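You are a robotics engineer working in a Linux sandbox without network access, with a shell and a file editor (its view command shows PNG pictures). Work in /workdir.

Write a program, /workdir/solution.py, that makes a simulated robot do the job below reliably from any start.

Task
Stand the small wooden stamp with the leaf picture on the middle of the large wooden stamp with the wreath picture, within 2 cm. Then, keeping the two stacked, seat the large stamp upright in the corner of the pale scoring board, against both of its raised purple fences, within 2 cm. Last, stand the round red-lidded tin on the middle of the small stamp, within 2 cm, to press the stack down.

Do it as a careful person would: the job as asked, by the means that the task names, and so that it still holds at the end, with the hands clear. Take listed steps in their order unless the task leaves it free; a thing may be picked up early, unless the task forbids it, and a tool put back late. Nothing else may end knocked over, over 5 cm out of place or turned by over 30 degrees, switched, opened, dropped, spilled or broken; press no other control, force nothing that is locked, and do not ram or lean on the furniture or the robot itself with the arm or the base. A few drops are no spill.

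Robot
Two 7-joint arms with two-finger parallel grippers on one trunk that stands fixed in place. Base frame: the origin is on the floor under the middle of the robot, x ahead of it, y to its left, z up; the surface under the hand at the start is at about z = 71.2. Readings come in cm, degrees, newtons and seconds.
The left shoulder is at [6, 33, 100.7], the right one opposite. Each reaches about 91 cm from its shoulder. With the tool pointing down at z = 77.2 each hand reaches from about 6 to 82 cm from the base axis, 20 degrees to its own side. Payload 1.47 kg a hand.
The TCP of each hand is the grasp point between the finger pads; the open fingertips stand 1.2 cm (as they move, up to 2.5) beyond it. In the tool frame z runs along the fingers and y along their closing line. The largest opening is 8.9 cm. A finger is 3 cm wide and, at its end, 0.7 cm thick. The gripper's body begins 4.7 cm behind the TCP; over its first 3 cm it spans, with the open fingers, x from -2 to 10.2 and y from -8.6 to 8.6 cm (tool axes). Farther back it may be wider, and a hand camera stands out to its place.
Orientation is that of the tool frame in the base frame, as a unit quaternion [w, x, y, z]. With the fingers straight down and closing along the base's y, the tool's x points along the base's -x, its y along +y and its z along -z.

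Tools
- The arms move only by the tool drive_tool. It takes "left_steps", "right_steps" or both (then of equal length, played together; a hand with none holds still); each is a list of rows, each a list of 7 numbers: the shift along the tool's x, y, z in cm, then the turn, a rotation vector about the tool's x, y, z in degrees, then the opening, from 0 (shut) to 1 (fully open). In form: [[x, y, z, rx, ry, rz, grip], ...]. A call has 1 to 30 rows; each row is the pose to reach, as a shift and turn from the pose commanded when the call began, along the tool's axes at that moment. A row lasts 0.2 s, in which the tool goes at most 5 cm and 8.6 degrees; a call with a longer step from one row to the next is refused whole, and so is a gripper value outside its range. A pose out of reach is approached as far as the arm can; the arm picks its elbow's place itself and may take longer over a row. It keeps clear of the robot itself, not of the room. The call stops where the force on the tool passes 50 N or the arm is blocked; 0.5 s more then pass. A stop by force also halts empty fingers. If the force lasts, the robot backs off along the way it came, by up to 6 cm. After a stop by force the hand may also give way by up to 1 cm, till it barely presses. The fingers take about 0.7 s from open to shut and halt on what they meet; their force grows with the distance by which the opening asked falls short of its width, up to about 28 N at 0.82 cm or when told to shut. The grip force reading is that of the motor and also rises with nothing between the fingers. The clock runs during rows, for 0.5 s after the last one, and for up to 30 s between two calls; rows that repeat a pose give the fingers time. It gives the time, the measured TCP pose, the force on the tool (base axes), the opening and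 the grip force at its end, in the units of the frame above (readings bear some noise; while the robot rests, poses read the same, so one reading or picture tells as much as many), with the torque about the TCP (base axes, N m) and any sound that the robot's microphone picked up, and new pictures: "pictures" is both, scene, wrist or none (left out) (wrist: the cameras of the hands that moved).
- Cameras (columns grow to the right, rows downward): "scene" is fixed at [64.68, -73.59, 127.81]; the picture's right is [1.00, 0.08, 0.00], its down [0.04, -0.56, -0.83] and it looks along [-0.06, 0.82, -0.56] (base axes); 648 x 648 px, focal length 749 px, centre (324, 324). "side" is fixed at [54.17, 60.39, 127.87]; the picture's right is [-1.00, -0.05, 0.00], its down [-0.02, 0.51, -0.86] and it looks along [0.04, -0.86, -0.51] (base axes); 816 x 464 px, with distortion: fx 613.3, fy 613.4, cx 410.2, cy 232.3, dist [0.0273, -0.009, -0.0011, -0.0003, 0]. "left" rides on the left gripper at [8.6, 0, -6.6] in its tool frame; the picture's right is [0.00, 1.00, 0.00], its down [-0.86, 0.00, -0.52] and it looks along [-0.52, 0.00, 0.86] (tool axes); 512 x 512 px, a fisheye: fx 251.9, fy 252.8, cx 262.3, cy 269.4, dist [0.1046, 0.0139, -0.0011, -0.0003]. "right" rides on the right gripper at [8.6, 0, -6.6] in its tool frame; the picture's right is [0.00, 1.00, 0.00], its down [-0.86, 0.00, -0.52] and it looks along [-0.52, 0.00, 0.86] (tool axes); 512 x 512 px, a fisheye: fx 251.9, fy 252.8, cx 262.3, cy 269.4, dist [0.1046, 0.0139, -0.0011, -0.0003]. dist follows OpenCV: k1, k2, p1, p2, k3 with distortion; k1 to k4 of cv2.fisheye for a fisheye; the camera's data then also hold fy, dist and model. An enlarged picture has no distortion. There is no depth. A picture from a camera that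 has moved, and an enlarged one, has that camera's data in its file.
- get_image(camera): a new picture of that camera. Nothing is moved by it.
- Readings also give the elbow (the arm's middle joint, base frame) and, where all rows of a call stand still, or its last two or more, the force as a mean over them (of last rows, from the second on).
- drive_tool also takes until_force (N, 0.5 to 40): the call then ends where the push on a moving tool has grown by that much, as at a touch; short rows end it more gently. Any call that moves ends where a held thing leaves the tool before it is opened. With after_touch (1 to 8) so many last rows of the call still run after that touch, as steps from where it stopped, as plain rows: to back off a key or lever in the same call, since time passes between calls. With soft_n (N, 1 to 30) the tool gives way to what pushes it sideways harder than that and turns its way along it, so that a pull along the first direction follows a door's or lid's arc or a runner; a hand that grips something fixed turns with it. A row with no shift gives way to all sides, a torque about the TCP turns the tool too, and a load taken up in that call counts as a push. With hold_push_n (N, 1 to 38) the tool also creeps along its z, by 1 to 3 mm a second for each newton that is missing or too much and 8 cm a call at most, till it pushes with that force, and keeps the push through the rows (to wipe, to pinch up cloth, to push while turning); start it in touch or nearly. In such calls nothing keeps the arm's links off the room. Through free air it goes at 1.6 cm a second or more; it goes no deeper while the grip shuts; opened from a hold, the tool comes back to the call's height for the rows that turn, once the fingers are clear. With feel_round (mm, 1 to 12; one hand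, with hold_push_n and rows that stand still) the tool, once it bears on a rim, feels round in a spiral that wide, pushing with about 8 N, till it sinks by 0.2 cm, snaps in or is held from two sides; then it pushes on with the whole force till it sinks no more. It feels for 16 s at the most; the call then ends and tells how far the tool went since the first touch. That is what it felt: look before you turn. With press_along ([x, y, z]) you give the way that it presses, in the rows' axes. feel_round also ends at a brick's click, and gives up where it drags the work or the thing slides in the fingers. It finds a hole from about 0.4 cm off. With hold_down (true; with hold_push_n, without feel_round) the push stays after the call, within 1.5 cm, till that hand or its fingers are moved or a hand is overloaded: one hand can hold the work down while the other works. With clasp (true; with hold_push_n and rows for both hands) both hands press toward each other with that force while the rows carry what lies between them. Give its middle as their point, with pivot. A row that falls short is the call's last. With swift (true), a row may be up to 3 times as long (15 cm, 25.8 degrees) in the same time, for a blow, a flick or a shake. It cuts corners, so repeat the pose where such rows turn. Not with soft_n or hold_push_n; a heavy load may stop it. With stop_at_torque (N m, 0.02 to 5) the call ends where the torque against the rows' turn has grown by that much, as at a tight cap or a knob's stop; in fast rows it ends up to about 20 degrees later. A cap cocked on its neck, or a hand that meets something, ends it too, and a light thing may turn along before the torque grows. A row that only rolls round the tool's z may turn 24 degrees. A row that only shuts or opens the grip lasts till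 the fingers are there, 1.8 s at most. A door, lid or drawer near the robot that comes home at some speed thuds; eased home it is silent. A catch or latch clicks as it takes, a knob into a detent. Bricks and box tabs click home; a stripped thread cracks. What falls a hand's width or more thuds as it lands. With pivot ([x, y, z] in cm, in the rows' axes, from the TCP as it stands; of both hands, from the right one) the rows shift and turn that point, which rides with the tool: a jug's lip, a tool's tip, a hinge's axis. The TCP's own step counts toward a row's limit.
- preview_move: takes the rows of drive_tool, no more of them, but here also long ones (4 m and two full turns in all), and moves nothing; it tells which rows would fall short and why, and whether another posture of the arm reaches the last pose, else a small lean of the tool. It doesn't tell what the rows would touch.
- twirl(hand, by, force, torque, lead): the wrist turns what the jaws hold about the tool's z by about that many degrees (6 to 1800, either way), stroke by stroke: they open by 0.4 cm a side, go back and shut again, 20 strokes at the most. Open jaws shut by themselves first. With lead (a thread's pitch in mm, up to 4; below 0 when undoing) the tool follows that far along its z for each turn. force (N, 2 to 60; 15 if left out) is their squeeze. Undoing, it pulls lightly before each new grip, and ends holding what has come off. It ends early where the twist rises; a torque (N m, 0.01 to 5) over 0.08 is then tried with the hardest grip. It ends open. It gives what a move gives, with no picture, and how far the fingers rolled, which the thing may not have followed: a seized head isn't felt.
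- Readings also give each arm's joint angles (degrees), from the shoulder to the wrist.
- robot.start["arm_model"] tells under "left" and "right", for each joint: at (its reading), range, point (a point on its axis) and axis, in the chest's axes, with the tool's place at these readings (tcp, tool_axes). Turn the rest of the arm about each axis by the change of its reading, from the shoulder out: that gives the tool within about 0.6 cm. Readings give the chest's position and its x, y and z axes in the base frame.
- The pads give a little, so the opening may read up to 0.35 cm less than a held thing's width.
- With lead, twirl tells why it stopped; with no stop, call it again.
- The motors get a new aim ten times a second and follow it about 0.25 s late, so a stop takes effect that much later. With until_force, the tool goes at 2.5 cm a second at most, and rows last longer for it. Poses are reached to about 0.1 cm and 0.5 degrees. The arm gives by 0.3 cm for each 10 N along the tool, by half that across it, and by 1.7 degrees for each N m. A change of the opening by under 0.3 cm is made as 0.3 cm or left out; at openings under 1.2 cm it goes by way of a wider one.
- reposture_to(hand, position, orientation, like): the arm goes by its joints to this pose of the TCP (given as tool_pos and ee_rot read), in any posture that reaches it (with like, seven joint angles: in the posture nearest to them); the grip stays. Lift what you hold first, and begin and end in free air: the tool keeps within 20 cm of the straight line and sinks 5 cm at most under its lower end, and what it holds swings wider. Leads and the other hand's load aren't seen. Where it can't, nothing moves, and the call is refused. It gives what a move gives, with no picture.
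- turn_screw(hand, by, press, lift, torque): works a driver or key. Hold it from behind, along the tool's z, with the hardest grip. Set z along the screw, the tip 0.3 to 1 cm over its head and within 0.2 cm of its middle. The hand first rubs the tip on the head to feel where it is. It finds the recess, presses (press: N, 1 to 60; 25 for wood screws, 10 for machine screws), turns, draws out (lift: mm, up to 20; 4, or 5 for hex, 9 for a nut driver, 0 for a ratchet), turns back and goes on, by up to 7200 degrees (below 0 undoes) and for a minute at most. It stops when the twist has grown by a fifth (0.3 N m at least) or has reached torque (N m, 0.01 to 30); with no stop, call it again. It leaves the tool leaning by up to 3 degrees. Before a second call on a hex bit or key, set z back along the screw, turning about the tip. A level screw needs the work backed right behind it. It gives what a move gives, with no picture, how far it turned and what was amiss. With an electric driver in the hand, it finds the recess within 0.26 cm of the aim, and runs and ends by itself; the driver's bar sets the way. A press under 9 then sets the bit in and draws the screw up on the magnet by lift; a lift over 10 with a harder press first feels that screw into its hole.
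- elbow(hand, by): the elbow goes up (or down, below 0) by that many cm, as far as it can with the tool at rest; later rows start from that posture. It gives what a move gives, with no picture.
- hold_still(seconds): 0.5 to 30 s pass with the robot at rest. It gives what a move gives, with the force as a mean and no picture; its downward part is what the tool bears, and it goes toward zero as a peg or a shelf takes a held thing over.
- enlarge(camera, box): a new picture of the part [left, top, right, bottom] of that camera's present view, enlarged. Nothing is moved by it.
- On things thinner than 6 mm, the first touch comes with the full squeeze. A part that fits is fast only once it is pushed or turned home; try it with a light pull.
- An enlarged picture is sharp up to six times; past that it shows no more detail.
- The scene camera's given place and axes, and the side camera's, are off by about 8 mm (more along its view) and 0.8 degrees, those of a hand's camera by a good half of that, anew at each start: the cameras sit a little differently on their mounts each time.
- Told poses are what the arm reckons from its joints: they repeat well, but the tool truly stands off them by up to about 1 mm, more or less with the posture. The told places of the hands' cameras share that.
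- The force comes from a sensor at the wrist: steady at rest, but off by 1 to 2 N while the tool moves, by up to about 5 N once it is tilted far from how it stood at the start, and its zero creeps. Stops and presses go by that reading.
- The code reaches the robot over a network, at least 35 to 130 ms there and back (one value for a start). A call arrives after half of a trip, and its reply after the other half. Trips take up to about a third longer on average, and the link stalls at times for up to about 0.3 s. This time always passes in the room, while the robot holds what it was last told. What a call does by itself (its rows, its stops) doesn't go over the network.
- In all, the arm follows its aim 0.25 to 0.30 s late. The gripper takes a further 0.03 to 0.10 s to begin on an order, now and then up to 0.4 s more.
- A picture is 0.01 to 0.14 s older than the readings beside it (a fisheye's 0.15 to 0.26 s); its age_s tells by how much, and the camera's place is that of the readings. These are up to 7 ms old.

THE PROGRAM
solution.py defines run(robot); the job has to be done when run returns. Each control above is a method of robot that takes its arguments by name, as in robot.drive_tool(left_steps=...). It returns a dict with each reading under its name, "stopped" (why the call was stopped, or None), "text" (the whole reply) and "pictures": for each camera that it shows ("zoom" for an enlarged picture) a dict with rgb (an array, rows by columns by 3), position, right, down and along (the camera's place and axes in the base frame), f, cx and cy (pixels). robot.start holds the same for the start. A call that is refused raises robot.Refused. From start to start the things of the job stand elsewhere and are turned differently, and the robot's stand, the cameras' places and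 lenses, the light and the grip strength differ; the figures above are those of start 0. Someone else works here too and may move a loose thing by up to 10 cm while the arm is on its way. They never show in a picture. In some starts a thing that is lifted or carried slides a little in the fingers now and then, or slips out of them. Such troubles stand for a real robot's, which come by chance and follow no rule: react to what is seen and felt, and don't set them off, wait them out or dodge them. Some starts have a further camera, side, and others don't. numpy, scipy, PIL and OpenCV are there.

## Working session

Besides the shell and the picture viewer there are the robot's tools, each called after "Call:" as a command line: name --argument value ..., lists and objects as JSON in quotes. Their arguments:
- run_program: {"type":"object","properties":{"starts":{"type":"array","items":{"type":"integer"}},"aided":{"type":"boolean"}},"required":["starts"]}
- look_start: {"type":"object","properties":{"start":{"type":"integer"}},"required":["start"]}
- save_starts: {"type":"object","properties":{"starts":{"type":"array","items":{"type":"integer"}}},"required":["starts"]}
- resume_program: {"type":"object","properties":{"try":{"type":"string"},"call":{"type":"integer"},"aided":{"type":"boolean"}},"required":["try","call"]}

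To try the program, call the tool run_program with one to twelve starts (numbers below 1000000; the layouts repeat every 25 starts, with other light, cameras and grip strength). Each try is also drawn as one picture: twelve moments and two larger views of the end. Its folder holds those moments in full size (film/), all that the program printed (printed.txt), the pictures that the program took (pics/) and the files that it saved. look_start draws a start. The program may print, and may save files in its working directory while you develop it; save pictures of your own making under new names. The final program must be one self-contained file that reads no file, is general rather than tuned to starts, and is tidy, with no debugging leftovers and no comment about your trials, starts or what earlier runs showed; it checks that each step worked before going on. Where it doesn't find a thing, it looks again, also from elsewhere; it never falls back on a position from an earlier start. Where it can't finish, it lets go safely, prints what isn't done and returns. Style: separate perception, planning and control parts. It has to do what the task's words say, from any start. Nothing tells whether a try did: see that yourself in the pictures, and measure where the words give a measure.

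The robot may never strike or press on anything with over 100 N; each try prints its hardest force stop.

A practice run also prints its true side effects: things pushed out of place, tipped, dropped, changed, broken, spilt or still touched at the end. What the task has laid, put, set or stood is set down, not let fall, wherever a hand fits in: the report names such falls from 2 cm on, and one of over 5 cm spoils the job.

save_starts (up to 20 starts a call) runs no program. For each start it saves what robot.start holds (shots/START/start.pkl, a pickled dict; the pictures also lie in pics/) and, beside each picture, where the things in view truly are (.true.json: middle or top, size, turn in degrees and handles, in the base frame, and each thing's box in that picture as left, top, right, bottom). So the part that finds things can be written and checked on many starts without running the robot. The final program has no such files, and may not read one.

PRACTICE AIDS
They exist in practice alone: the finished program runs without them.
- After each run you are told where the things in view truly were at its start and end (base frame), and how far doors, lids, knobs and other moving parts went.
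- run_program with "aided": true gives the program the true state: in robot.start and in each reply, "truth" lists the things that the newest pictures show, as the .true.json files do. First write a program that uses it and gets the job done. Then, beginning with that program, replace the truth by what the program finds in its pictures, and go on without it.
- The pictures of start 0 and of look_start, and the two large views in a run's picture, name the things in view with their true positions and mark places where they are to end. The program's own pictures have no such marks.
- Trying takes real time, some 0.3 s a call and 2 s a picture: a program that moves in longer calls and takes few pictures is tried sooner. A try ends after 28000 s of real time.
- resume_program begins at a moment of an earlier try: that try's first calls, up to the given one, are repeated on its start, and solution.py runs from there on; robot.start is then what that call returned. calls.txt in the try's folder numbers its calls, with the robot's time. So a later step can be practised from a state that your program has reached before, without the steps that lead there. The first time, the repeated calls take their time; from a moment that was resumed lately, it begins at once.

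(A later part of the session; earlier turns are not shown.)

```bash
cd /workdir; cat dev/p3_ctrl.py; cat dev/hook.py; cat dev/summ.py
```

```text
# --------------------------------------------------------------------------------------------------
# Control
# --------------------------------------------------------------------------------------------------

FREE_PACE, CARRY_PACE, TOUCH_PACE = 3.0, 1.2, 0.12      # cm a row
FREE_MARGIN = 4.5
CARRY_MARGIN = 2.2      # leaves room for a load that slides down in the fingers
STILL = 0.7             # a thing that shifts by more than this between two looks has been moved
HIGH_Z = 95.0           # at this height the arm may swing freely
POSTURES = ([20, 10, 0, 125, 0, 25, 0],             # elbow up, wrist straight
            [-35, 30, 65, 120, -120, 40, 110])      # elbow out, wrist bent: it reaches farthest
ROUNDS = 24


class Hand:
    """One arm with its gripper and camera."""

    def __init__(self, robot, side):
        self.robot, self.side = robot, side
        self.opening = FULL_OPENING
        self.mount = None
        self.postures = cycle(POSTURES)
        self.cramped = False
        self._read(robot.start)

    def _read(self, reply):
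        self.reading = {key[len(self.side) + 1:]: value for key, value in reply.items()
                        if key.startswith(self.side + "_")}
        self.pose = Pose(np.array(self.reading["tool_pos"], float),
                         Rotation.from_quat(np.roll(self.reading["ee_rot"], -1)).as_matrix())

    def _steps(self, poses):
        rows = [[*self.pose.to_local(pose.pos), *self.pose.turn_to(pose), self.opening / FULL_OPENING]
                for pose in poses]
        return {self.side + "_steps": np.round(rows, 4).tolist()}

    def _drive(self, poses, **options):
        """Plays the poses as rows and returns why the arm stopped, if it did."""
        for first in range(0, len(poses), 30):
            try:
                reply = self.robot.drive_tool(**self._steps(poses[first:first + 30]), **options)
            except self.robot.Refused as refusal:
                self.cramped = True
                return str(refusal)
            self._read(reply)
            if reply["stopped"]:
                return reply["stopped"]
        return None

    def _rows(self, path, pace):
        """The path at an even pace, in cm a row; a degree of turn counts as 0.4 cm."""
        path = [self.pose, *path]
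        lengths = [max(np.linalg.norm(b.pos - a.pos), 0.4 * np.linalg.norm(a.turn_to(b)), 1e-6)
                   for a, b in zip(path, path[1:])]
        marks = np.r_[0.0, np.cumsum(lengths)]
        places = np.interp(np.linspace(0, marks[-1], int(marks[-1] / pace) + 2)[1:], marks, range(len(path)))
        legs = np.minimum(places.astype(int), len(lengths) - 1)
        return [path[leg].toward(path[leg + 1], place - leg) for leg, place in zip(legs, places)]

    def move(self, path, pace):
        stopped = self._drive(self._rows(path, pace) + path[-1:])
        if stopped:
            raise Setback(stopped)
        if gap(self.pose.pos, path[-1].pos) > 0.8 or np.linalg.norm(self.pose.turn_to(path[-1])) > 5:
            self.cramped = True
            raise Setback("the arm fell short of its aim")

    def feel(self, target, pace=TOUCH_PACE, force=3.0):
        """Moves toward the target and tells whether the hand or its load met something."""
        stopped = self._drive(self._rows([target], pace) + [target], until_force=force)
        if stopped and "as much as was asked" not in stopped:
            raise Setback(stopped)
        return bool(stopped)

    def rise_to(self, z, pace):
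        if self.pose.pos[2] < z - 0.5:
            self.move([self.pose.at_height(z)], pace)

    def can_follow(self, path):
        with suppress(self.robot.Refused):
            return "every row is in reach" in self.robot.preview_move(**self._steps(path))["text"]
        return False

    def change_posture(self, axes):
        """Swings the empty hand, high above the desk, into the arm's next posture."""
        self.rise_to(HIGH_Z - 5, FREE_PACE)
        self.cramped = False
        with suppress(self.robot.Refused):
            self._read(self.robot.reposture_to(
                hand=self.side, position=[57.0, 15.0 * SIDES[self.side], HIGH_Z], like=next(self.postures),
                orientation=np.roll(Rotation.from_matrix(axes).as_quat(), 1).tolist()))

    def park(self):
        self.rise_to(HIGH_Z - 5, FREE_PACE)
        self.move([Pose(np.array([42.0, 42.0 * SIDES[self.side], HIGH_Z + 3]), self.pose.rot)], FREE_PACE)

    def set_opening(self, opening):
        self.opening = min(opening, FULL_OPENING)
        self._drive([self.pose] * 3)

    def holds(self, width):
        return abs(self.reading["opening"] - width) < 0.6 and self.reading["finger_force"] > 8

    def picture(self):
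        return self.robot.get_image(camera=self.side)["pictures"][self.side]


class Job:
    """Looks, does what has to be done next, and looks again."""

    def __init__(self, robot):
        self.hands = {side: Hand(robot, side) for side in SIDES}
        self.hand = None
        self.grip = None
        self.tried = []
        self.world = World()

    def work(self):
        for rounds_left in reversed(range(ROUNDS)):
            try:
                self.use(self.hand.side if self.hand else "right")
                self.review()
                if not (rounds_left and (steps_left(self.world) or self.world.unsure)):
                    return
                in_the_way = hindrance(self.world)
                if in_the_way:
                    self.put_aside(in_the_way)
                else:
                    self.do_step(steps_left(self.world)[0])
            except Setback as setback:
                print(f"Setback: {setback}.")
                self.free_hand()
                self.world.unsure = set(HALF)

    def do_step(self, kind):
        self.pick_up(*plan_step(self.world, kind, self.hand.side, self.tried))
        tool = self.bring_over_goal()
        if kind == WREATH:
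            self.seat(tool)
        else:
            self.set_down(tool)
        self.let_go()
        self.world.unsure.add(WREATH if kind == LEAF else BOARD)

    def put_aside(self, kind):
        print(f"Putting the {kind} aside.")
        self.pick_up(*plan_aside(self.world, kind, self.hand.side, self.tried))
        self.leave_on_free_spot()
        self.let_go()
        self.world.unsure = set(HALF)

    # Looking

    def use(self, side):
        """Parks the other hand, and surveys the desk with this one if it has not done so yet."""
        hand, other = self.hands[side], self.hands[next(name for name in SIDES if name != side)]
        if hand is not self.hand:
            other.park()
            self.hand = hand
        if hand.mount is None:
            self.survey()

    def survey(self):
        """Calibrates the hand's camera, finds the things of the job and maps the rest."""
        hand, world = self.hand, self.world
        hand.change_posture(tool_axes(0, 30))
        pictures = self.pictures_from(survey_poses(hand.side))
        feet = {kind: world.foot(kind) for kind in HALF}
        sightings = [find(kind, View(picture, np.zeros(6)), [feet[kind] + HALF[kind][2]])
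                     for picture in pictures for kind in HALF]
        hand.mount = calibrate(sorted(filter(None, sightings), key=lambda seen: seen.distance), feet)
        views = [View(picture, hand.mount) for picture in pictures]
        if not world.poses:
            for view in views:
                world.update(view)
            world.clutter = map_clutter(views, world.poses)

    def pictures_from(self, tools):
        pictures = []
        for tool in tools:
            self.travel(tool)
            pictures.append(self.hand.picture())
        return pictures

    def views_from(self, tools):
        return [View(picture, self.hand.mount) for picture in self.pictures_from(tools)]

    def look(self):
        carried = load_of(self.world, self.grip.kind) if self.grip else ()
        return self.world.update(View(self.hand.picture(), self.hand.mount), carried)

    def review(self):
        """Looks for the unsure things: from above, then from all around, then all over the desk."""
        world, side = self.world, self.hand.side
        for last_round in (False, False, True):
            self.look_down()
            for kind in missing(world):
                if kind != BOARD and kind in world.poses:
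                    spot = at_height(world.poses[kind].pos[:2], DESK_Z + STAMP_HEIGHT)
                    if world.update_toppled(kind, self.views_from(views_around(side, spot))):
                        world.unsure.remove(kind)
                        return
            if last_round or not missing(world):
                return
            views = self.views_from(survey_poses(side))
            for view in views:
                world.update(view)
            for kind in set(missing(world)) - {BOARD}:
                world.update_toppled(kind, views)

    def look_down(self):
        """Looks from straight above at where the unsure things were, and at what may hide them."""
        world, visited = self.world, []
        while world.unsure:
            kinds = missing(world) + [kind for kind in (TIN, LEAF) if world.is_raised(kind)]
            tops = [world.poses[kind].pos + HALF[kind][2] * UP for kind in kinds if kind in world.poses]
            tops = [top for top in tops if all(gap(top, spot) > 1.5 for spot in visited)]
            if not tops:
                return
            visited.append(tops[0])
            self.travel(viewpoint(self.hand.side, tops[0]))
            self.look()

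    def confirm(self, kind, must_show):
        """Looks whether the thing still is where it was, and returns by how much it seems off."""
        if kind in self.world.toppled:
            return np.zeros(3)
        before = self.world.poses[kind]
        shows = kind in self.look()
        after = self.world.poses[kind]
        turn = 0.0 if kind == TIN else wrap(after.yaw - before.yaw, 90)
        if gap(after.pos, before.pos) > STILL or abs(turn) > 10 or (must_show and not shows):
            raise Setback(f"the {kind} is not where it was")
        return after.pos - before.pos

    def check_load(self):
        """Looks at the load and its goal, notes how the load sits in the hand, and returns what shows."""
        kind, world = self.grip.kind, self.world
        top = load_of(world, kind)[-1]
        before = world.poses[top].pos
        seen = self.look()
        if top not in seen:
            raise Setback(f"the {top} does not sit in the hand as it should")
        if kind == WREATH:
            world.poses[WREATH] = world.poses[WREATH].shifted((world.poses[top].pos - before) * UP)
            if WREATH in seen or not in_place(world, LEAF):
                raise Setback("the leaf stamp has come off the middle of the wreath stamp")
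        self.grip = replace(self.grip, hold=self.hand.pose.inverse() @ world.poses[kind])
        return seen

    # Moving things

    def travel(self, tool, *then):
        """Takes the empty hand to the pose, in a posture from which it can go on to the further ones."""
        hand = self.hand
        hand.opening = FULL_OPENING
        for _ in POSTURES:
            if hand.cramped or not hand.can_follow([tool, *then]):
                hand.change_posture(tool.rot)
            else:
                break
        hand.move(plan_route(hand.pose, tool, hand_shape(FULL_OPENING), Relief(self.world), FREE_MARGIN),
                  FREE_PACE)

    def carry(self, tool):
        """Takes the load to above the place where this tool pose would leave it."""
        relief = Relief(self.world, self.grip.kind)
        with self.load_following():
            self.hand.move(plan_route(self.hand.pose, tool, self.grip.shape(), relief, CARRY_MARGIN), CARRY_PACE)

    @contextmanager
    def load_following(self):
        """Moves the load's known poses along with the hand, and checks that it is still held."""
        before = self.hand.pose
        try:
            yield
        finally:
            for kind in load_of(self.world, self.grip.kind):
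                thing = self.hand.pose @ before.inverse() @ self.world.poses[kind]
                self.world.poses[kind] = thing if kind in self.world.toppled else Pose.level(thing.pos, thing.yaw)
        if not self.hand.holds(self.grip.width):
            raise Setback(f"the {self.grip.kind} slipped out")

    def pick_up(self, grip, take, leave):
        self.use(grip.side)
        kind, hand, world = grip.kind, self.hand, self.world
        top = load_of(world, kind)[-1]
        self.tried.append(take)
        self.travel(take.shifted(6.0 * UP), take, take.shifted(3.0 * UP), leave.shifted(3.0 * UP), leave)
        shift = self.confirm(top, must_show=True)
        if top != kind:
            world.poses[kind] = world.poses[kind].shifted(shift)
        take = grip.tool_pose(world.poses[kind], take.yaw)
        hand.opening = min(grip.width + 2 * FINGER_ROOM, FULL_OPENING)
        hand.move([take.at_height(hand.pose.pos[2])] * 2, FREE_PACE)
        if hand.feel(take, pace=0.5, force=5.0):
            raise Setback(f"the fingers met something on their way around the {kind}")
        self.confirm(top, must_show=False)
        hand.set_opening(grip.width - 0.9)
        self.grip = grip
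        if not hand.holds(grip.width):
            raise Setback(f"the fingers did not take the {kind}")

    def bring_over_goal(self):
        """Carries the load to just above its goal and returns the tool pose that sets it there."""
        kind, world = self.grip.kind, self.world
        support = SUPPORT[kind]
        for _ in range(4):
            goal = goal_of(world, kind)
            cost, tool = self.grip.easiest(goal, Relief(world, kind))
            if cost >= UNFIT:
                raise Setback(f"the {support} is out of this grip's reach")
            short_of_goal = turn_about(UP, tool.yaw) @ [-8.0, 0.0, DESK_Z + HALF[kind][2] - goal.pos[2]]
            self.carry(tool.shifted(short_of_goal))
            if support not in self.check_load():
                raise Setback(f"the {support} is not where it was")
            if kind == TIN and not (in_place(world, LEAF) and in_place(world, WREATH)):
                raise Setback("the stack is no longer in the corner")
            if gap(goal_of(world, kind).pos, goal.pos) < STILL:
                goal = goal_of(world, kind)
                self.carry(self.grip.tool_pose(landing_place(kind, goal), tool.yaw))
                self.check_load()
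                if gap(goal_of(world, kind).pos, goal.pos) < STILL:
                    return self.grip.tool_pose(landing_place(kind, goal), tool.yaw)
        raise Setback(f"the {support} does not stay in one place")

    def set_down(self, tool):
        """Lowers the load till it stands, which has to be at about the expected height."""
        with self.load_following():
            self.hand.move([tool.at_height(self.hand.pose.pos[2])], CARRY_PACE)
            stands = self.hand.feel(tool.shifted(-0.8 * UP))
        if not stands or self.hand.pose.pos[2] > tool.pos[2] + 1.0:
            raise Setback(f"the {self.grip.kind} did not come to stand at the expected height")

    def seat(self, tool):
        """Sets the stack on the board, eases it off the face and slides it against both fences."""
        self.set_down(tool)
        eased = self.hand.pose.shifted(0.15 * UP)
        with self.load_following():
            self.hand.move([eased], TOUCH_PACE)
            self.hand.feel(eased.shifted(self.world.poses[BOARD].rot @ [1, 1, 0] * (FENCE_ROOM + 0.3)))
        self.set_down(self.hand.pose.shifted(-0.15 * UP))

    def leave_on_free_spot(self):
        tool = plan_free_spot(self.world, self.grip)
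        self.carry(tool)
        self.set_down(tool)

    def let_go(self):
        """Opens the fingers just enough and lifts them straight up."""
        if self.grip:
            self.world.unsure |= set(load_of(self.world, self.grip.kind))
            self.hand.set_opening(max(self.grip.width, self.hand.reading["opening"]) + 2 * FINGER_ROOM)
            self.grip = None
        self.hand.rise_to(min(self.hand.pose.pos[2] + 6, HIGH_Z - 5), CARRY_PACE)

    def free_hand(self):
        """Sets what the hand still holds on a free spot, or else right below, and lets go."""
        if self.hand is None:
            return
        if self.grip and self.hand.holds(self.grip.width):
            try:
                self.leave_on_free_spot()
            except (Setback, Impasse):
                if self.hand.holds(self.grip.width):
                    with suppress(Setback):
                        self.hand.feel(self.hand.pose.at_height(DESK_Z), pace=0.2)
        with suppress(Setback):
            self.let_go()


def run(robot):
    job = Job(robot)
    try:
        job.work()
    except Impasse as impasse:
        print(f"Stopping: {impasse}.")
        job.free_hand()
    undone = "; ".join(STEPS[kind] for kind in steps_left(job.world))
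    print(f"Not done: {undone}." if undone else "All three steps are done.")


# ---- development hook ----
import pickle as _pk, traceback as _tb, sys as _sys
_run = run
_NAMES={'leaf stamp':LEAF,'wreath stamp':WREATH,'sealed brads tin':TIN,'scoring board face':BOARD}
def _truth(r):
    T={}
    for t in r.get('truth') or []:
        k=_NAMES.get(t['name'])
        if k==BOARD: T[k]=(np.array(t['top'])-[0,0,.6],t['yaw']+90,0)
        elif k: T[k]=(np.array(t['centre']),t['yaw'],t.get('tilt',0))
    return T
class _Spy:
    def __init__(s,robot): s.r=robot; s.start=robot.start; s.Refused=robot.Refused; s.log=[]; s.out=open('trace.txt','w'); s.last=robot.start; s.n=0
    def __getattr__(s,name):
        def call(**kw):
            st=[f.name for f in _tb.extract_stack()[:-1]]; st=st[max(i for i,n in enumerate(st) if n=='run')+1:]
            tag='>'.join(n for n in st if n not in('work','_drive','picture','do_step'))
            try: r=getattr(s.r,name)(**kw)
            except s.Refused as e:
                print('REFUSED',tag,e); raise
            s.n+=1; s.last=r; s.last_move=r if 'right_tool_pos' in r and name!='preview_move' else getattr(s,'last_move',None); s.log.append((tag,name,kw,r))
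            side='left' if ('left_steps' in kw or kw.get('hand')=='left' or kw.get('camera')=='left') else 'right'
            if name=='preview_move': print(f"{s.n} preview {r['text'][:60]}",file=s.out) if 'every row' not in r['text'] else None
            elif name!='get_image': print(f"{s.n} {tag} t={r['t']} {side[0]} p={r[side+'_tool_pos']} o={r[side+'_opening']} g={r[side+'_finger_force']} F={r[side+'_force']} q={[round(x) for x in r[side+'_joint angles']]} el={[round(x) for x in r[side+'_elbow']]} {(r['stopped'] or '')[:90]}",file=s.out,flush=True)
            return r
        return call
def run(robot):
    spy=_Spy(robot); up=World.update
    def update(self,view,carried=()):
        seen=up(self,view,carried)
        r=[x[3] for x in spy.log if x[1]=='get_image' and view.picture in [] or x[1]=='get_image' and any(p is view.picture for p in x[3]['pictures'].values())][-1]
        T=_truth(r); o=[]
        for k in HALF:
            if k in seen or k in carried:
                e=self.poses[k].pos-T[k][0] if k in T else None
                o.append(f"{k[:4]}{'' if k in seen else '?'} {np.round(self.poses[k].pos,1).tolist()}"+(f" e={np.round(e,1).tolist()} y={0 if k==TIN else wrap(self.poses[k].yaw-T[k][1],90):.0f}"+(f" tilt{T[k][2]}" if T[k][2]>2 else '')+(' BAD' if np.abs(e).max()>.6 else '') if e is not None else ''))
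        print(f"   look {spy.n} {spy.log[-1][0]}: "+' | '.join(o),file=spy.out,flush=True); return seen
    World.update=update
    saved={n:globals()[n] for n in('plan_step','plan_aside','find_toppled','find_covered_wreath')}
    def planner(f):
        def plan(world,kind,side,tried):
            g,a,b=f(world,kind,side,tried); print(f"   PLAN {kind.split()[0]} {g.side} {g.tilt}>{g.last_tilt} h {a.yaw:.0f}>{b.yaw:.0f} to {np.round(b.pos,1).tolist()}",file=spy.out); return g,a,b
        return plan
    def ft(kind,views,floor):
        P=saved['find_toppled'](kind,views,floor); T=_truth(spy.last).get(kind)
        print(f"   TOPPLED {kind} {P and (np.round(P.pos,1).tolist(),round(P.yaw),round(lean(P.rot[:,2])))} truth {T}",file=spy.out); return P
    def fc(view,leaf):
        w,s=saved['find_covered_wreath'](view,leaf); print(f"   COVERED {s:.2f}",file=spy.out); return w,s
    globals().update(plan_step=planner(saved['plan_step']),plan_aside=planner(saved['plan_aside']),find_toppled=ft,find_covered_wreath=fc)
    try:
        if 'prelude' in globals(): prelude(spy); spy.start=spy.last_move
        _run(spy)
    finally:
        World.update=up; globals().update(saved)
        _pk.dump(spy.log,open('log.pkl','wb')); spy.out.close()
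import sys,re,pickle,numpy as np,os
N={'leaf stamp':'L','wreath stamp':'W','sealed brads tin':'T','scoring board face':'B','sealed ink pad':'I'}
for d in sys.argv[1:]:
    tr=open(d+'/trace.txt').read().split('\n'); log=pickle.load(open(d+'/log.pkl','rb')); T={};T0={}; moved=[]
    for tag,name,kw,r in log:
        for t in r.get('truth') or []:
            k=N.get(t['name'])
            if k:
                p=np.array(t.get('centre',t.get('top'))); T0.setdefault(k,p)
                if k in T and 'pick_up' in tag and np.linalg.norm(p-T[k])>1 and name=='get_image': moved.append(f"{k}{np.round(p-T[k],1).tolist()}")
                T[k]=p
    plans='; '.join(l.split()[1][0]+l.split()[2][0].upper()+' '+l.split()[3]+' '+l.split()[5] for l in tr if 'PLAN' in l)+' rep%d'%sum(x[1]=='reposture_to' for x in log)+' cov'+','.join(l.split()[1] for l in tr if 'COVERED' in l)
    el=min(r['right_elbow'][2] for *_,r in log if 'right_elbow' in r)
    f=lambda v:np.round(v,1).tolist()
    print(os.path.basename(d),len(log),'calls; L-W',f(T['L']-T['W']-[0,0,2.4]),'W-seat',f(T['W']-T['B']-[3.3,5.6,1.2]),'T-L',f(T['T']-T['L']-[0,0,3.05]),'dB',f((T['B']-T0['B'])[:2]),'el %.0f'%el,plans,*moved)
    for l in open(d+'/printed.txt').read().split('\n'):
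        if l and 'All three' not in l: print('      >',l[:150])
    for l in tr:
        if 'TOPPLED' in l: print('   ',l[:170])
        for part in l.split('|'):
            if 'BAD' in part and 'wrea?' not in part: print('      BAD',l.split(':')[0].strip(),part.split(':')[-1])
```

Call:
run_program --starts '[2,0,3]' --aided true

```text
start 2: the program ran to its end; ended at 196 s after 107 calls; force stops 0; side effects: none; picture: runs/009_start2/film.png
truly, at the start (base frame, cm): leaf stamp middle [71.6, 8.2, 72.4], turned -73.0 degrees; wreath stamp middle [58.1, -3.9, 72.4], turned -160.0 degrees; scoring board face top [78.9, -5.0, 72.4], turned -90.0 degrees; sealed brads tin middle [60.7, -27.7, 73.0], turned -139.0 degrees
truly, at the end (base frame, cm): leaf stamp middle [82.6, 0.9, 76.1], turned 0.0 degrees; wreath stamp middle [82.5, 0.9, 73.7], turned -90.0 degrees; scoring board face top [79.1, -4.8, 72.4], turned -90.0 degrees; sealed brads tin middle [82.6, 0.8, 79.1], turned -114.0 degrees; scoring board middle [79.1, -4.8, 72.0], turned -90.0 degrees; sealed ink pad middle [78.9, 20.0, 72.1], turned -90.0 degrees; thick leather planner middle [68.5, -52.5, 75.4], turned -93.0 degrees; thin leather planner middle [67.0, -53.0, 72.5], turned -91.0 degrees; coloured pencil middle [111.0, 17.9, 102.0], turned -146.0 degrees; coloured pencil middle [111.1, 19.9, 102.0], turned -133.0 degrees; coloured pencil middle [112.3, 18.6, 101.7], turned 143.0 degrees; coloured pencil middle [111.0, 21.6, 102.0], turned -141.0 degrees; coloured pencil middle [111.0, 23.7, 102.0], turned -167.0 degrees; coloured pencil middle [111.7, 22.9, 101.9], turned 117.0 degrees; jute pouch middle [113.5, 20.8, 102.2], turned -90.0 degrees
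truly, parts that move: middle desk unit top drawer slides from 0 (shut) to 313 (open) mm: 0 at the start, 0 to 0 on the way, 0 at the end
Setback: the leaf stamp is not where it was.
All three steps are done.

start 0: the program ran to its end; ended at 140 s after 75 calls; force stops 0; side effects: none; picture: runs/009_start0/film.png
truly, at the start (base frame, cm): leaf stamp middle [56.5, 5.8, 72.4], turned 139.0 degrees; wreath stamp middle [56.7, -4.0, 72.4], turned -141.0 degrees; scoring board face top [81.9, -5.0, 72.4], turned -90.0 degrees; sealed brads tin middle [75.5, -25.7, 73.0], turned 128.0 degrees; thick leather planner middle [68.5, -52.5, 75.4], turned -93.0 degrees; thin leather planner middle [67.0, -53.0, 72.5], turned -91.0 degrees; sealed ink pad middle [81.9, 20.0, 72.1], turned -90.0 degrees; scoring board middle [81.9, -5.0, 72.0], turned -90.0 degrees
truly, at the end (base frame, cm): leaf stamp middle [85.6, 0.7, 76.1], turned 90.0 degrees; wreath stamp middle [85.6, 0.8, 73.7], turned -180.0 degrees; scoring board face top [82.2, -4.9, 72.4], turned -90.0 degrees; sealed brads tin middle [85.6, 0.7, 79.1], turned 145.0 degrees; scoring board middle [82.2, -4.9, 72.0], turned -90.0 degrees; sealed ink pad middle [81.9, 20.0, 72.1], turned -90.0 degrees; jute pouch middle [113.5, -1.1, 102.4], turned -90.0 degrees; felt pen middle [111.2, -17.9, 100.8], turned -88.0 degrees; felt pen middle [111.2, -20.1, 100.8], turned 147.0 degrees; felt pen middle [112.4, -18.5, 100.8], turned 154.0 degrees; felt pen middle [111.2, -22.0, 100.8], turned 142.0 degrees; felt pen middle [113.8, -18.6, 100.8], turned 50.0 degrees; jute pouch middle [113.5, -20.8, 102.0], turned -90.0 degrees; jute pouch middle [113.5, 20.8, 102.2], turned -90.0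 degrees; felt pen middle [111.2, -23.6, 101.2], turned -111.0 degrees; felt pen middle [112.5, -22.3, 101.2], turned -12.0 degrees
All three steps are done.

start 3: the program ran to its end; ended at 156 s after 85 calls; force stops 0; side effects: none; picture: runs/009_start3/film.png
truly, at the start (base frame, cm): leaf stamp middle [65.4, 3.2, 72.4], turned 2.0 degrees; wreath stamp middle [60.7, -5.4, 72.4], turned -116.0 degrees; scoring board face top [75.0, -12.7, 72.4], turned -90.0 degrees; sealed brads tin middle [44.5, -14.8, 73.0], turned -79.0 degrees; scoring board middle [75.0, -12.7, 72.0], turned -90.0 degrees; sealed ink pad middle [75.0, 12.3, 72.1], turned -90.0 degrees
truly, at the end (base frame, cm): leaf stamp middle [78.7, -6.9, 76.1], turned 0.0 degrees; wreath stamp middle [78.7, -6.9, 73.7], turned 180.0 degrees; scoring board face top [75.3, -12.6, 72.4], turned -90.0 degrees; sealed brads tin middle [78.8, -6.8, 79.1], turned -85.0 degrees; scoring board middle [75.3, -12.6, 72.0], turned -90.0 degrees; sealed ink pad middle [75.0, 12.3, 72.1], turned -90.0 degrees; middle desk unit top drawer middle [58.4, 40.5, 60.3], slid to 0.0 (shut 0.0, open 31.3)
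truly, parts that move: middle desk unit top drawer slides from 0 (shut) to 313 (open) mm: 0 at the start, 0 to 0 on the way, 0 at the end
Setback: the leaf stamp is not where it was.
All three steps are done.
```

```bash
cd /workdir; python dev/summ.py runs/009_start*; cat runs/009_start2/trace.txt | cut -c1-230 | head -70
```

```text
009_start0 75 calls; L-W [0.0, -0.1, -0.0] W-seat [0.1, 0.1, 0.1] T-L [0.0, 0.0, -0.0] dB [0.3, 0.1] el 98 lR 30>30 49>39; wR 55>55 40>0; tR 55>55 6>23 rep1 cov0.96,0.96
009_start2 107 calls; L-W [0.1, 0.0, -0.0] W-seat [0.1, 0.1, 0.1] T-L [0.0, -0.1, -0.0] dB [0.2, 0.2] el 108 lR 20>20 18>20; lL 30>30 -69>-70; wL 40>40 -70>0; tL 35>35 -48>-23 rep2 cov0.91,0.98
      > Setback: the leaf stamp is not where it was.
      BAD look 17 use>survey>pictures_from  tin [60.1, -25.5, 75.4] e=[-0.6, 2.2, 2.5] y=0 BAD
      BAD look 17 use>survey>pictures_from  tin [60.4, -27.8, 75.4] e=[-0.3, -0.1, 2.5] y=0 BAD
009_start3 85 calls; L-W [0.0, 0.0, -0.0] W-seat [0.1, 0.1, 0.1] T-L [0.1, 0.1, -0.0] dB [0.3, 0.1] el 109 lR 30>30 2>64; lR 30>30 7>64; wR 30>30 64>-0; tR 30>30 25>20 rep1 cov0.99,0.94
      > Setback: the leaf stamp is not where it was.
      BAD look 20 pick_up>confirm>look  leaf [69.3, 3.0, 72.4] e=[-2.0, -0.1, 0.0] y=-0 BAD
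1 use>park>move t=2.4 l p=[41.95, 41.98, 97.97] o=8.89 g=0.0 F=[0.0, -0.5, 0.1] q=[38, -29, -45, 134, -21, 69, -175] el=[0, 43, 128] 
2 use>survey>change_posture t=6.7 r p=[57.01, -15.05, 95.0] o=8.89 g=0.0 F=[-0.2, 0.1, -0.2] q=[25, 0, -4, 131, -27, 23, 43] el=[11, -31, 130] 
4 use>survey>pictures_from>travel>move t=10.2 r p=[55.99, -13.98, 92.01] o=8.89 g=0.1 F=[0.0, -0.2, -0.1] q=[20, 15, 1, 106, 0, 59, -69] el=[18, -29, 128] 
7 use>survey>pictures_from>travel>move t=13.7 r p=[53.95, -27.92, 92.01] o=8.89 g=0.1 F=[-0.1, 0.2, 0.0] q=[6, -8, 0, 146, -13, 12, 17] el=[7, -33, 130] 
10 use>survey>pictures_from>travel>move t=16.0 r p=[70.08, -18.05, 90.03] o=8.89 g=0.1 F=[-0.3, -0.1, -0.1] q=[14, 24, 0, 108, -43, 20, 61] el=[22, -29, 125] 
13 use>survey>pictures_from>travel>move t=18.1 r p=[59.94, -5.9, 84.02] o=8.89 g=0.0 F=[-0.5, -0.1, -0.1] q=[46, 24, -19, 118, -108, 17, 134] el=[19, -22, 125] 
16 use>survey>pictures_from>travel>move t=20.2 r p=[54.08, 7.88, 90.01] o=8.89 g=0.1 F=[0.5, 0.0, -0.2] q=[28, 20, 10, 117, -42, 11, 46] el=[19, -25, 126] 
   look 17 use>survey>pictures_from: scor [78.8, -5.2, 71.8] e=[-0.1, -0.2, -0.0] y=-0 | wrea [58.0, -4.0, 72.4] e=[-0.1, -0.1, 0.0] y=-0 | tin [60.1, -25.5, 75.4] e=[-0.6, 2.2, 2.5] y=0 BAD
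   look 17 use>survey>pictures_from: scor [78.8, -5.1, 71.8] e=[-0.1, -0.1, -0.0] y=-0 | wrea [58.0, -4.0, 72.4] e=[-0.1, -0.1, 0.0] y=-0 | tin [60.4, -27.8, 75.4] e=[-0.3, -0.1, 2.5] y=0 BAD
   look 17 use>survey>pictures_from: scor [78.8, -5.1, 71.8] e=[-0.1, -0.1, -0.0] y=-0 | wrea [58.0, -4.0, 72.4] e=[-0.1, -0.1, 0.0] y=-0 | leaf [71.5, 8.0, 72.4] e=[-0.1, -0.2, 0.0] y=1
   look 17 use>survey>pictures_from: scor [78.8, -5.1, 71.8] e=[-0.1, -0.1, -0.0] y=-0 | wrea [58.0, -4.0, 72.4] e=[-0.1, -0.1, 0.0] y=-0 | leaf [71.5, 8.0, 72.4] e=[-0.1, -0.2, 0.0] y=1 | tin [60.6, -27.8, 73.0] e=[-0.1, -0.1, 0.
   look 17 use>survey>pictures_from: scor [78.8, -5.2, 71.8] e=[-0.1, -0.2, -0.0] y=0 | leaf [71.5, 8.0, 72.4] e=[-0.1, -0.2, 0.0] y=1
   PLAN leaf right 20>20 h 18>20 to [57.7, -4.1, 77.1]
19 pick_up>travel>move t=32.9 r p=[71.12, 7.85, 80.73] o=8.89 g=0.1 F=[-0.2, 0.3, -0.1] q=[25, 60, 15, 59, -25, 44, 28] el=[31, -20, 111] 
   look 20 pick_up>confirm>look: scor [78.9, -5.2, 71.8] e=[0.0, -0.2, 0.0] y=-0 | leaf [71.6, 8.0, 72.4] e=[-0.0, -0.2, 0.0] y=0
21 pick_up>move t=34.9 r p=[71.18, 7.94, 80.73] o=5.41 g=0.1 F=[0.2, 0.3, 0.0] q=[25, 60, 14, 59, -25, 44, 28] el=[31, -20, 111] 
22 pick_up>feel t=38.1 r p=[71.17, 7.87, 74.74] o=5.41 g=0.0 F=[0.3, -0.1, -0.1] q=[26, 67, 13, 57, -25, 40, 29] el=[31, -19, 108] 
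   look 23 pick_up>confirm>look: scor [78.7, -5.3, 71.8] e=[-0.2, -0.3, -0.0] y=-0 | leaf [78.9, 12.7, 72.4] e=[-0.0, -0.3, 0.0] y=0
24 free_hand>let_go>rise_to>move t=41.4 r p=[71.12, 7.93, 80.76] o=5.41 g=0.1 F=[0.2, 0.1, 0.0] q=[26, 60, 14, 58, -24, 45, 28] el=[31, -20, 111] 
26 review>look_down>travel>move t=45.0 r p=[56.47, -28.19, 84.83] o=8.89 g=0.0 F=[0.4, 0.1, -0.1] q=[-12, 8, 13, 144, -25, -1, 20] el=[15, -34, 129] 
   look 27 review>look_down>look: scor [78.8, -5.5, 71.8] e=[-0.1, -0.5, -0.0] y=-0 | wrea [58.0, -4.0, 72.4] e=[-0.1, -0.1, 0.0] y=-0 | tin [60.7, -28.0, 73.0] e=[-0.0, -0.3, 0.0] y=0
29 review>look_down>travel>move t=50.1 r p=[75.4, 10.56, 83.76] o=8.89 g=0.1 F=[-0.3, 0.0, 0.2] q=[23, 66, 20, 50, -26, 37, 11] el=[32, -20, 108] 
   look 30 review>look_down>look: scor [79.0, -5.3, 71.8] e=[0.1, -0.3, -0.0] y=-0 | leaf [79.0, 12.8, 72.4] e=[0.1, -0.2, 0.0] y=0
   PLAN leaf left 30>30 h -69>-70 to [57.9, -3.5, 77.2]
31 pick_up>use>park>rise_to>move t=53.3 r p=[75.41, 10.59, 90.01] o=8.89 g=0.1 F=[0.3, 0.2, 0.0] q=[23, 62, 21, 47, -24, 44, 9] el=[31, -20, 110] 
32 pick_up>use>park>move t=58.3 r p=[42.06, -42.07, 98.1] o=8.89 g=0.1 F=[0.3, 0.5, -0.1] q=[-41, -32, 13, 150, 42, 54, -84] el=[-2, -25, 128] 
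33 pick_up>use>survey>change_posture t=63.3 l p=[57.0, 14.99, 95.04] o=8.89 g=0.1 F=[0.0, -0.6, 0.4] q=[25, 0, -4, 131, -27, 23, 43] el=[11, 31, 130] 
35 pick_up>use>survey>pictures_from>travel>move t=66.7 l p=[55.97, 14.02, 91.92] o=8.89 g=0.0 F=[0.0, -0.7, 0.4] q=[20, 15, 1, 106, 0, 59, -69] el=[18, 29, 128] 
38 pick_up>use>survey>pictures_from>travel>move t=70.2 l p=[54.0, 27.94, 92.05] o=8.89 g=0.0 F=[-0.5, -0.7, -0.2] q=[5, -8, 1, 147, -14, 11, 18] el=[7, 33, 130] 
41 pick_up>use>survey>pictures_from>travel>move t=72.5 l p=[69.97, 18.05, 89.93] o=8.89 g=0.1 F=[-0.3, -0.8, 0.2] q=[13, 24, 1, 108, -43, 20, 61] el=[22, 29, 125] 
44 pick_up>use>survey>pictures_from>travel>move t=74.6 l p=[60.1, 5.97, 84.11] o=8.89 g=0.0 F=[-0.1, -0.6, -0.2] q=[44, 24, -17, 118, -107, 17, 133] el=[19, 22, 125] 
47 pick_up>use>survey>pictures_from>travel>move t=76.7 l p=[53.94, -7.99, 89.96] o=8.89 g=0.0 F=[-0.3, -0.4, 0.0] q=[28, 20, 11, 117, -42, 12, 46] el=[19, 25, 127] 
50 pick_up>travel>move t=83.6 l p=[78.79, 13.41, 80.8] o=8.89 g=0.1 F=[-0.1, -0.6, 0.1] q=[-17, 70, 50, 60, -24, 48, -54] el=[35, 37, 107] 
   look 51 pick_up>confirm>look: scor [78.9, -5.1, 71.8] e=[-0.0, -0.1, 0.0] y=0 | leaf [78.7, 13.0, 72.4] e=[-0.2, 0.0, 0.0] y=1
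52 pick_up>move t=86.1 l p=[78.49, 13.43, 80.82] o=5.41 g=0.0 F=[-0.1, -0.5, 0.0] q=[-17, 69, 49, 62, -25, 47, -53] el=[34, 38, 108] 
53 pick_up>feel t=89.5 l p=[78.49, 13.5, 74.78] o=5.41 g=0.1 F=[-0.1, -0.3, -0.1] q=[-16, 75, 48, 60, -25, 43, -56] el=[35, 37, 105] 
   look 54 pick_up>confirm>look: scor [78.7, -4.9, 71.8] e=[-0.2, 0.1, 0.0] y=-0 | leaf [78.6, 13.1, 72.4] e=[-0.3, 0.1, 0.0] y=1
55 pick_up>set_opening t=92.2 l p=[78.49, 13.5, 74.8] o=3.59 g=22.5 F=[-0.2, -0.4, -0.1] q=[-16, 75, 48, 60, -25, 43, -56] el=[35, 37, 105] 
56 bring_over_goal>carry>move t=98.4 l p=[55.11, 4.14, 76.96] o=3.59 g=23.0 F=[-0.1, -0.7, -0.4] q=[-24, 44, 47, 123, -31, 9, -31] el=[28, 39, 119] 
   look 57 bring_over_goal>check_load>look: wrea [57.8, -3.8, 72.4] e=[-0.3, 0.1, 0.0] y=-0 | leaf [55.1, 3.7, 74.4] e=[-0.3, 0.2, -0.2] y=-0
58 bring_over_goal>carry>move t=102.0 l p=[57.89, -3.4, 79.53] o=3.59 g=22.3 F=[-0.2, -0.7, -0.2] q=[-12, 47, 46, 110, -31, 16, -24] el=[30, 34, 118] 
   look 59 bring_over_goal>check_load>look: scor [78.9, -4.8, 71.8] e=[-0.0, 0.2, 0.0] y=1 | leaf [57.8, -3.8, 76.9] e=[-0.3, 0.2, -0.2] y=0
60 set_down>move t=104.0 l p=[57.95, -3.46, 79.53] o=3.59 g=22.2 F=[0.2, -0.7, -0.2] q=[-12, 47, 46, 109, -31, 16, -24] el=[30, 34, 118] 
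61 set_down>feel t=109.3 l p=[57.94, -3.39, 77.19] o=3.59 g=22.9 F=[0.1, -0.4, 0.5] q=[-10, 49, 43, 109, -32, 13, -24] el=[31, 34, 117] stopped in row 23 (left hand): the force on the tool changed by as much as was asked; the 
62 let_go>set_opening t=110.7 l p=[57.94, -3.39, 77.19] o=5.41 g=0.0 F=[-0.2, -0.4, 0.2] q=[-10, 49, 43, 109, -32, 13, -24] el=[31, 34, 117] 
63 let_go>rise_to>move t=112.7 l p=[57.89, -3.38, 83.16] o=5.41 g=0.0 F=[-0.2, -0.6, -0.2] q=[-15, 44, 50, 110, -28, 20, -25] el=[29, 35, 120] 
65 review>look_down>travel>move t=114.5 l p=[54.49, -1.43, 85.85] o=8.89 g=0.0 F=[-0.2, -0.2, -0.3] q=[13, 20, 19, 124, -31, 8, 24] el=[20, 28, 126] 
   COVERED 0.91
   look 66 review>look_down>look: scor [79.1, -4.8, 71.8] e=[0.2, 0.2, 0.0] y=0 | wrea [58.0, -3.9, 72.4] e=[-0.1, -0.0, 0.0] y=0 | leaf [58.0, -3.9, 74.8] e=[-0.2, 0.1, 0.0] y=0 | tin [60.7, -28.0, 73.0] e=[-0.0, -0.3, 0.0] y=0
   PLAN wreath left 40>40 h -70>0 to [81.8, 0.8, 75.9]
68 pick_up>travel>move t=119.1 l p=[57.86, -3.32, 80.62] o=8.89 g=0.1 F=[-0.1, -0.1, -0.1] q=[-20, 51, 50, 114, -38, 6, -23] el=[31, 38, 116] 
   look 69 pick_up>confirm>look: scor [78.9, -4.8, 71.8] e=[0.0, 0.2, 0.0] y=1 | leaf [57.9, -3.9, 74.8] e=[-0.3, 0.1, 0.0] y=0
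70 pick_up>move t=121.5 l p=[57.7, -3.37, 80.59] o=6.4 g=0.0 F=[-0.3, -0.1, -0.2] q=[-20, 51, 51, 114, -38, 5, -23] el=[31, 38, 116] 
71 pick_up>feel t=124.7 l p=[57.77, -3.44, 74.73] o=6.4 g=0.1 F=[-0.1, -0.4, -0.2] q=[-14, 57, 43, 112, -40, -1, -24] el=[33, 36, 113] 
   look 72 pick_up>confirm>look: leaf [57.9, -3.8, 74.8] e=[-0.3, 0.2, 0.0] y=1
73 pick_up>set_opening t=127.4 l p=[57.77, -3.45, 74.76] o=4.6 g=22.5 F=[-0.5, -0.9, 0.1] q=[-14, 57, 43, 112, -40, -1, -24] el=[33, 36, 113] 
74 bring_over_goal>carry>move t=133.4 l p=[73.57, 0.74, 78.55] o=4.6 g=22.1 F=[0.0, -0.5, -0.4] q=[54, 59, -34, 87, 11, 8, 34] el=[24, 12, 112] 
   look 75 bring_over_goal>check_load>look: scor [78.7, -5.0, 71.8] e=[-0.2, -0.0, -0.0] y=0 | wrea? [74.1, 0.8, 76.2] e=[-0.1, -0.0, -0.0] y=-0 | leaf [74.1, 0.8, 78.5] e=[-0.2, -0.0, -0.1] y=0
76 bring_over_goal>carry>move t=136.8 l p=[80.88, -0.03, 78.66] o=4.6 g=22.8 F=[0.1, -0.6, -0.8] q=[42, 71, -30, 58, 10, 21, 32] el=[29, 15, 106] 
   look 77 bring_over_goal>check_load>look: scor [78.7, -5.1, 71.8] e=[-0.2, -0.1, -0.0] y=0 | wrea? [81.4, -0.0, 76.2] e=[-0.1, -0.0, -0.1] y=1 | leaf [81.4, -0.0, 78.6] e=[-0.2, -0.0, -0.1] y=1
78 seat>set_down>move t=139.0 l p=[80.71, -0.19, 78.68] o=4.6 g=22.1 F=[0.0, -0.3, -0.2] q=[43, 71, -30, 59, 10, 20, 33] el=[29, 15, 106] 
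79 seat>set_down>feel t=145.1 l p=[80.81, -0.18, 75.95] o=4.6 g=22.0 F=[0.0, -0.9, 0.8] q=[42, 75, -30, 56, 10, 19, 34] el=[30, 15, 104] stopped in row 27 (left hand): the force on the tool changed by as much as was asked; the 
80 seat>move t=146.3 l p=[80.8, -0.15, 76.09] o=4.6 g=22.2 F=[-0.2, -0.7, -0.5] q=[42, 74, -30, 56, 10, 20, 34] el=[30, 15, 104] 
81 seat>feel t=149.4 l p=[81.81, 0.83, 76.15] o=4.6 g=22.4 F=[-0.7, -1.0, -0.7] q=[40, 76, -30, 54, 10, 20, 32] el=[30, 16, 104] 
82 seat>set_down>move t=150.4 l p=[81.81, 0.83, 76.14] o=4.6 g=22.6 F=[-0.4, -1.0, -0.2] q=[40, 76, -30, 54, 10, 20, 32] el=[30, 16, 104] 
83 seat>set_down>feel t=151.9 l p=[81.81, 0.81, 76.04] o=4.6 g=22.9 F=[-0.5, -0.4, 0.8] q=[40, 76, -30, 54, 10, 20, 33] el=[30, 16, 104] stopped in row 4 (left hand): the force on the tool changed by as much as was asked; the c
84 let_go>set_opening t=153.4 l p=[81.81, 0.81, 76.04] o=6.4 g=0.1 F=[-0.3, -0.7, -0.2] q=[40, 76, -30, 54, 10, 20, 33] el=[30, 16, 104] 
85 let_go>rise_to>move t=155.4 l p=[81.8, 0.8, 82.04] o=6.4 g=0.1 F=[-0.2, -0.4, 0.3] q=[41, 68, -30, 58, 9, 23, 31] el=[29, 16, 107] 
87 review>look_down>travel>move t=157.1 l p=[78.5, 2.47, 87.23] o=8.89 g=0.1 F=[-0.2, -0.5, -0.2] q=[28, 51, -7, 68, 10, 30, -6] el=[30, 22, 115] 
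   COVERED 0.98
```

Call:
run_program --starts '[4,6,7,8,11]' --aided true

```text
start 4: the program ran to its end; ended at 139 s after 75 calls; force stops 0; side effects: none; picture: runs/010_start4/film.png
truly, at the start (base frame, cm): leaf stamp middle [72.6, 12.8, 72.4], turned 138.0 degrees; wreath stamp middle [58.8, 6.4, 72.4], turned -50.0 degrees; scoring board face top [81.9, -5.0, 72.4], turned -90.0 degrees; sealed brads tin middle [52.8, -19.3, 73.0], turned 146.0 degrees; scoring board middle [81.9, -5.0, 72.0], turned -90.0 degrees; thick leather planner middle [68.5, -52.5, 75.4], turned -93.0 degrees; thin leather planner middle [67.0, -53.0, 72.5], turned -91.0 degrees
truly, at the end (base frame, cm): leaf stamp middle [85.6, 0.8, 76.1], turned 89.0 degrees; wreath stamp middle [85.5, 0.8, 73.7], turned -90.0 degrees; scoring board face top [82.1, -4.9, 72.4], turned -91.0 degrees; sealed brads tin middle [85.5, 0.9, 79.1], turned 153.0 degrees; scoring board middle [82.1, -4.9, 72.0], turned -91.0 degrees; sealed ink pad middle [81.9, 20.0, 72.1], turned -90.0 degrees; jute pouch middle [113.5, -1.1, 102.4], turned -90.0 degrees; felt pen middle [111.2, -17.9, 100.8], turned -88.0 degrees; felt pen middle [111.2, -20.1, 100.8], turned 147.0 degrees; felt pen middle [112.4, -18.5, 100.8], turned 154.0 degrees; felt pen middle [111.2, -22.0, 100.8], turned 142.0 degrees; felt pen middle [113.8, -18.6, 100.8], turned 50.0 degrees; jute pouch middle [113.5, -20.8, 102.0], turned -90.0 degrees; felt pen middle [111.2, -23.6, 101.2], turned -111.0 degrees; felt pen middle [112.1, -24.3, 100.8], turned 179.0 degrees; middle desk unit top drawer middle [58.4, 45.5, 60.3], slid to 0.0 (shut 0.0, open 31.3)
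truly, parts that move: middle desk unit top drawer slides from 0 (shut) to 313 (open) mm: 0 at the start, 0 to 0 on the way, 0 at the end; middle desk unit second drawer slides from 0 (shut) to 313 (open) mm: 0 at the start, 0 to 0 on the way, 0 at the end
All three steps are done.

start 6: the program ran to its end; ended at 171 s after 91 calls; force stops 0; side effects: none; picture: runs/010_start6/film.png
truly, at the start (base frame, cm): leaf stamp middle [57.5, 10.5, 72.4], turned -142.0 degrees; wreath stamp middle [55.3, -0.7, 72.4], turned -133.0 degrees; scoring board face top [69.8, -5.0, 72.4], turned -90.0 degrees; sealed brads tin middle [61.8, -27.0, 73.0], turned -82.0 degrees; sealed ink pad middle [69.8, 20.0, 72.1], turned -90.0 degrees; scoring board middle [69.8, -5.0, 72.0], turned -90.0 degrees; thick leather planner middle [68.5, -52.5, 75.4], turned -93.0 degrees
truly, at the end (base frame, cm): leaf stamp middle [73.2, 0.5, 76.1], turned 177.0 degrees; wreath stamp middle [73.3, 0.9, 73.7], turned -180.0 degrees; scoring board face top [70.0, -4.8, 72.4], turned -90.0 degrees; sealed brads tin middle [73.0, 0.4, 79.1], turned -52.0 degrees; scoring board middle [70.0, -4.8, 72.0], turned -90.0 degrees; sealed ink pad middle [69.8, 20.0, 72.1], turned -90.0 degrees; middle desk unit top drawer middle [58.4, 45.5, 60.3], slid to 0.0 (shut 0.0, open 31.3)
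truly, parts that move: middle desk unit top drawer slides from 0 (shut) to 313 (open) mm: 0 at the start, 0 to 0 on the way, 0 at the end
Setback: stopped in row 7 (right hand): the held thing left the tool; the commanded pose is now the measured one.
All three steps are done.

start 7: the program ran to its end; ended at 162 s after 93 calls; force stops 0; side effects: none; picture: runs/010_start7/film.png
truly, at the start (base frame, cm): leaf stamp middle [68.8, 6.3, 72.4], turned -152.0 degrees; wreath stamp middle [64.4, -7.4, 72.4], turned 98.0 degrees; scoring board face top [78.4, -10.0, 72.4], turned -90.0 degrees; sealed brads tin middle [81.3, -25.0, 73.0], turned 90.0 degrees; sealed ink pad middle [78.4, 15.0, 72.1], turned -90.0 degrees
truly, at the end (base frame, cm): leaf stamp middle [82.1, -4.2, 76.1], turned 180.0 degrees; wreath stamp middle [82.0, -4.1, 73.7], turned 90.0 degrees; scoring board face top [78.6, -9.7, 72.4], turned -90.0 degrees; sealed brads tin middle [82.2, -4.0, 79.1], turned 97.0 degrees; scoring board middle [78.6, -9.7, 72.0], turned -90.0 degrees; sealed ink pad middle [78.4, 15.0, 72.1], turned -90.0 degrees
truly, parts that move: middle desk unit top drawer slides from 0 (shut) to 313 (open) mm: 0 at the start, 0 to 0 on the way, 0 at the end
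Setback: the fingers did not take the leaf stamp.
All three steps are done.

start 8: the program ran to its end; ended at 142 s after 78 calls; force stops 0; side effects: none; picture: runs/010_start8/film.png
truly, at the start (base frame, cm): leaf stamp middle [61.7, 4.2, 72.4], turned -156.0 degrees; wreath stamp middle [58.6, -10.3, 72.4], turned 29.0 degrees; scoring board face top [70.0, -10.0, 72.4], turned -90.0 degrees; sealed brads tin middle [48.1, -21.8, 73.0], turned -65.0 degrees; sealed ink pad middle [70.0, 15.0, 72.1], turned -90.0 degrees; scoring board middle [70.0, -10.0, 72.0], turned -90.0 degrees; middle desk unit top drawer middle [58.4, 40.5, 60.3], slid to 0.0 (shut 0.0, open 31.3)
truly, at the end (base frame, cm): leaf stamp middle [73.6, -4.1, 76.1], turned -180.0 degrees; wreath stamp middle [73.6, -4.1, 73.7], turned 0.0 degrees; scoring board face top [70.2, -9.8, 72.4], turned -90.0 degrees; sealed brads tin middle [73.7, -4.0, 79.1], turned -56.0 degrees; scoring board middle [70.2, -9.8, 72.0], turned -90.0 degrees; sealed ink pad middle [70.0, 15.0, 72.1], turned -90.0 degrees
truly, parts that move: middle desk unit top drawer slides from 0 (shut) to 313 (open) mm: 0 at the start, 0 to 0 on the way, 0 at the end
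All three steps are done.

start 11: the program ran to its end; ended at 142 s after 76 calls; force stops 0; side effects: none; picture: runs/010_start11/film.png
truly, at the start (base frame, cm): leaf stamp middle [68.4, 9.2, 72.4], turned -174.0 degrees; wreath stamp middle [64.6, -0.6, 72.4], turned 48.0 degrees; scoring board face top [81.1, -5.0, 72.4], turned -90.0 degrees; sealed brads tin middle [48.1, -19.3, 73.0], turned -51.0 degrees; sealed ink pad middle [81.1, 20.0, 72.1], turned -90.0 degrees; thick leather planner middle [68.5, -52.5, 75.4], turned -93.0 degrees; scoring board middle [81.1, -5.0, 72.0], turned -90.0 degrees
truly, at the end (base frame, cm): leaf stamp middle [84.7, 0.9, 76.1], turned -180.0 degrees; wreath stamp middle [84.7, 1.0, 73.7], turned 0.0 degrees; scoring board face top [81.4, -4.7, 72.4], turned -90.0 degrees; sealed brads tin middle [84.7, 1.0, 79.1], turned -46.0 degrees; scoring board middle [81.4, -4.7, 72.0], turned -90.0 degrees; sealed ink pad middle [81.1, 20.0, 72.1], turned -90.0 degrees; jute pouch middle [113.5, -20.8, 102.0], turned -90.0 degrees
All three steps are done.
```

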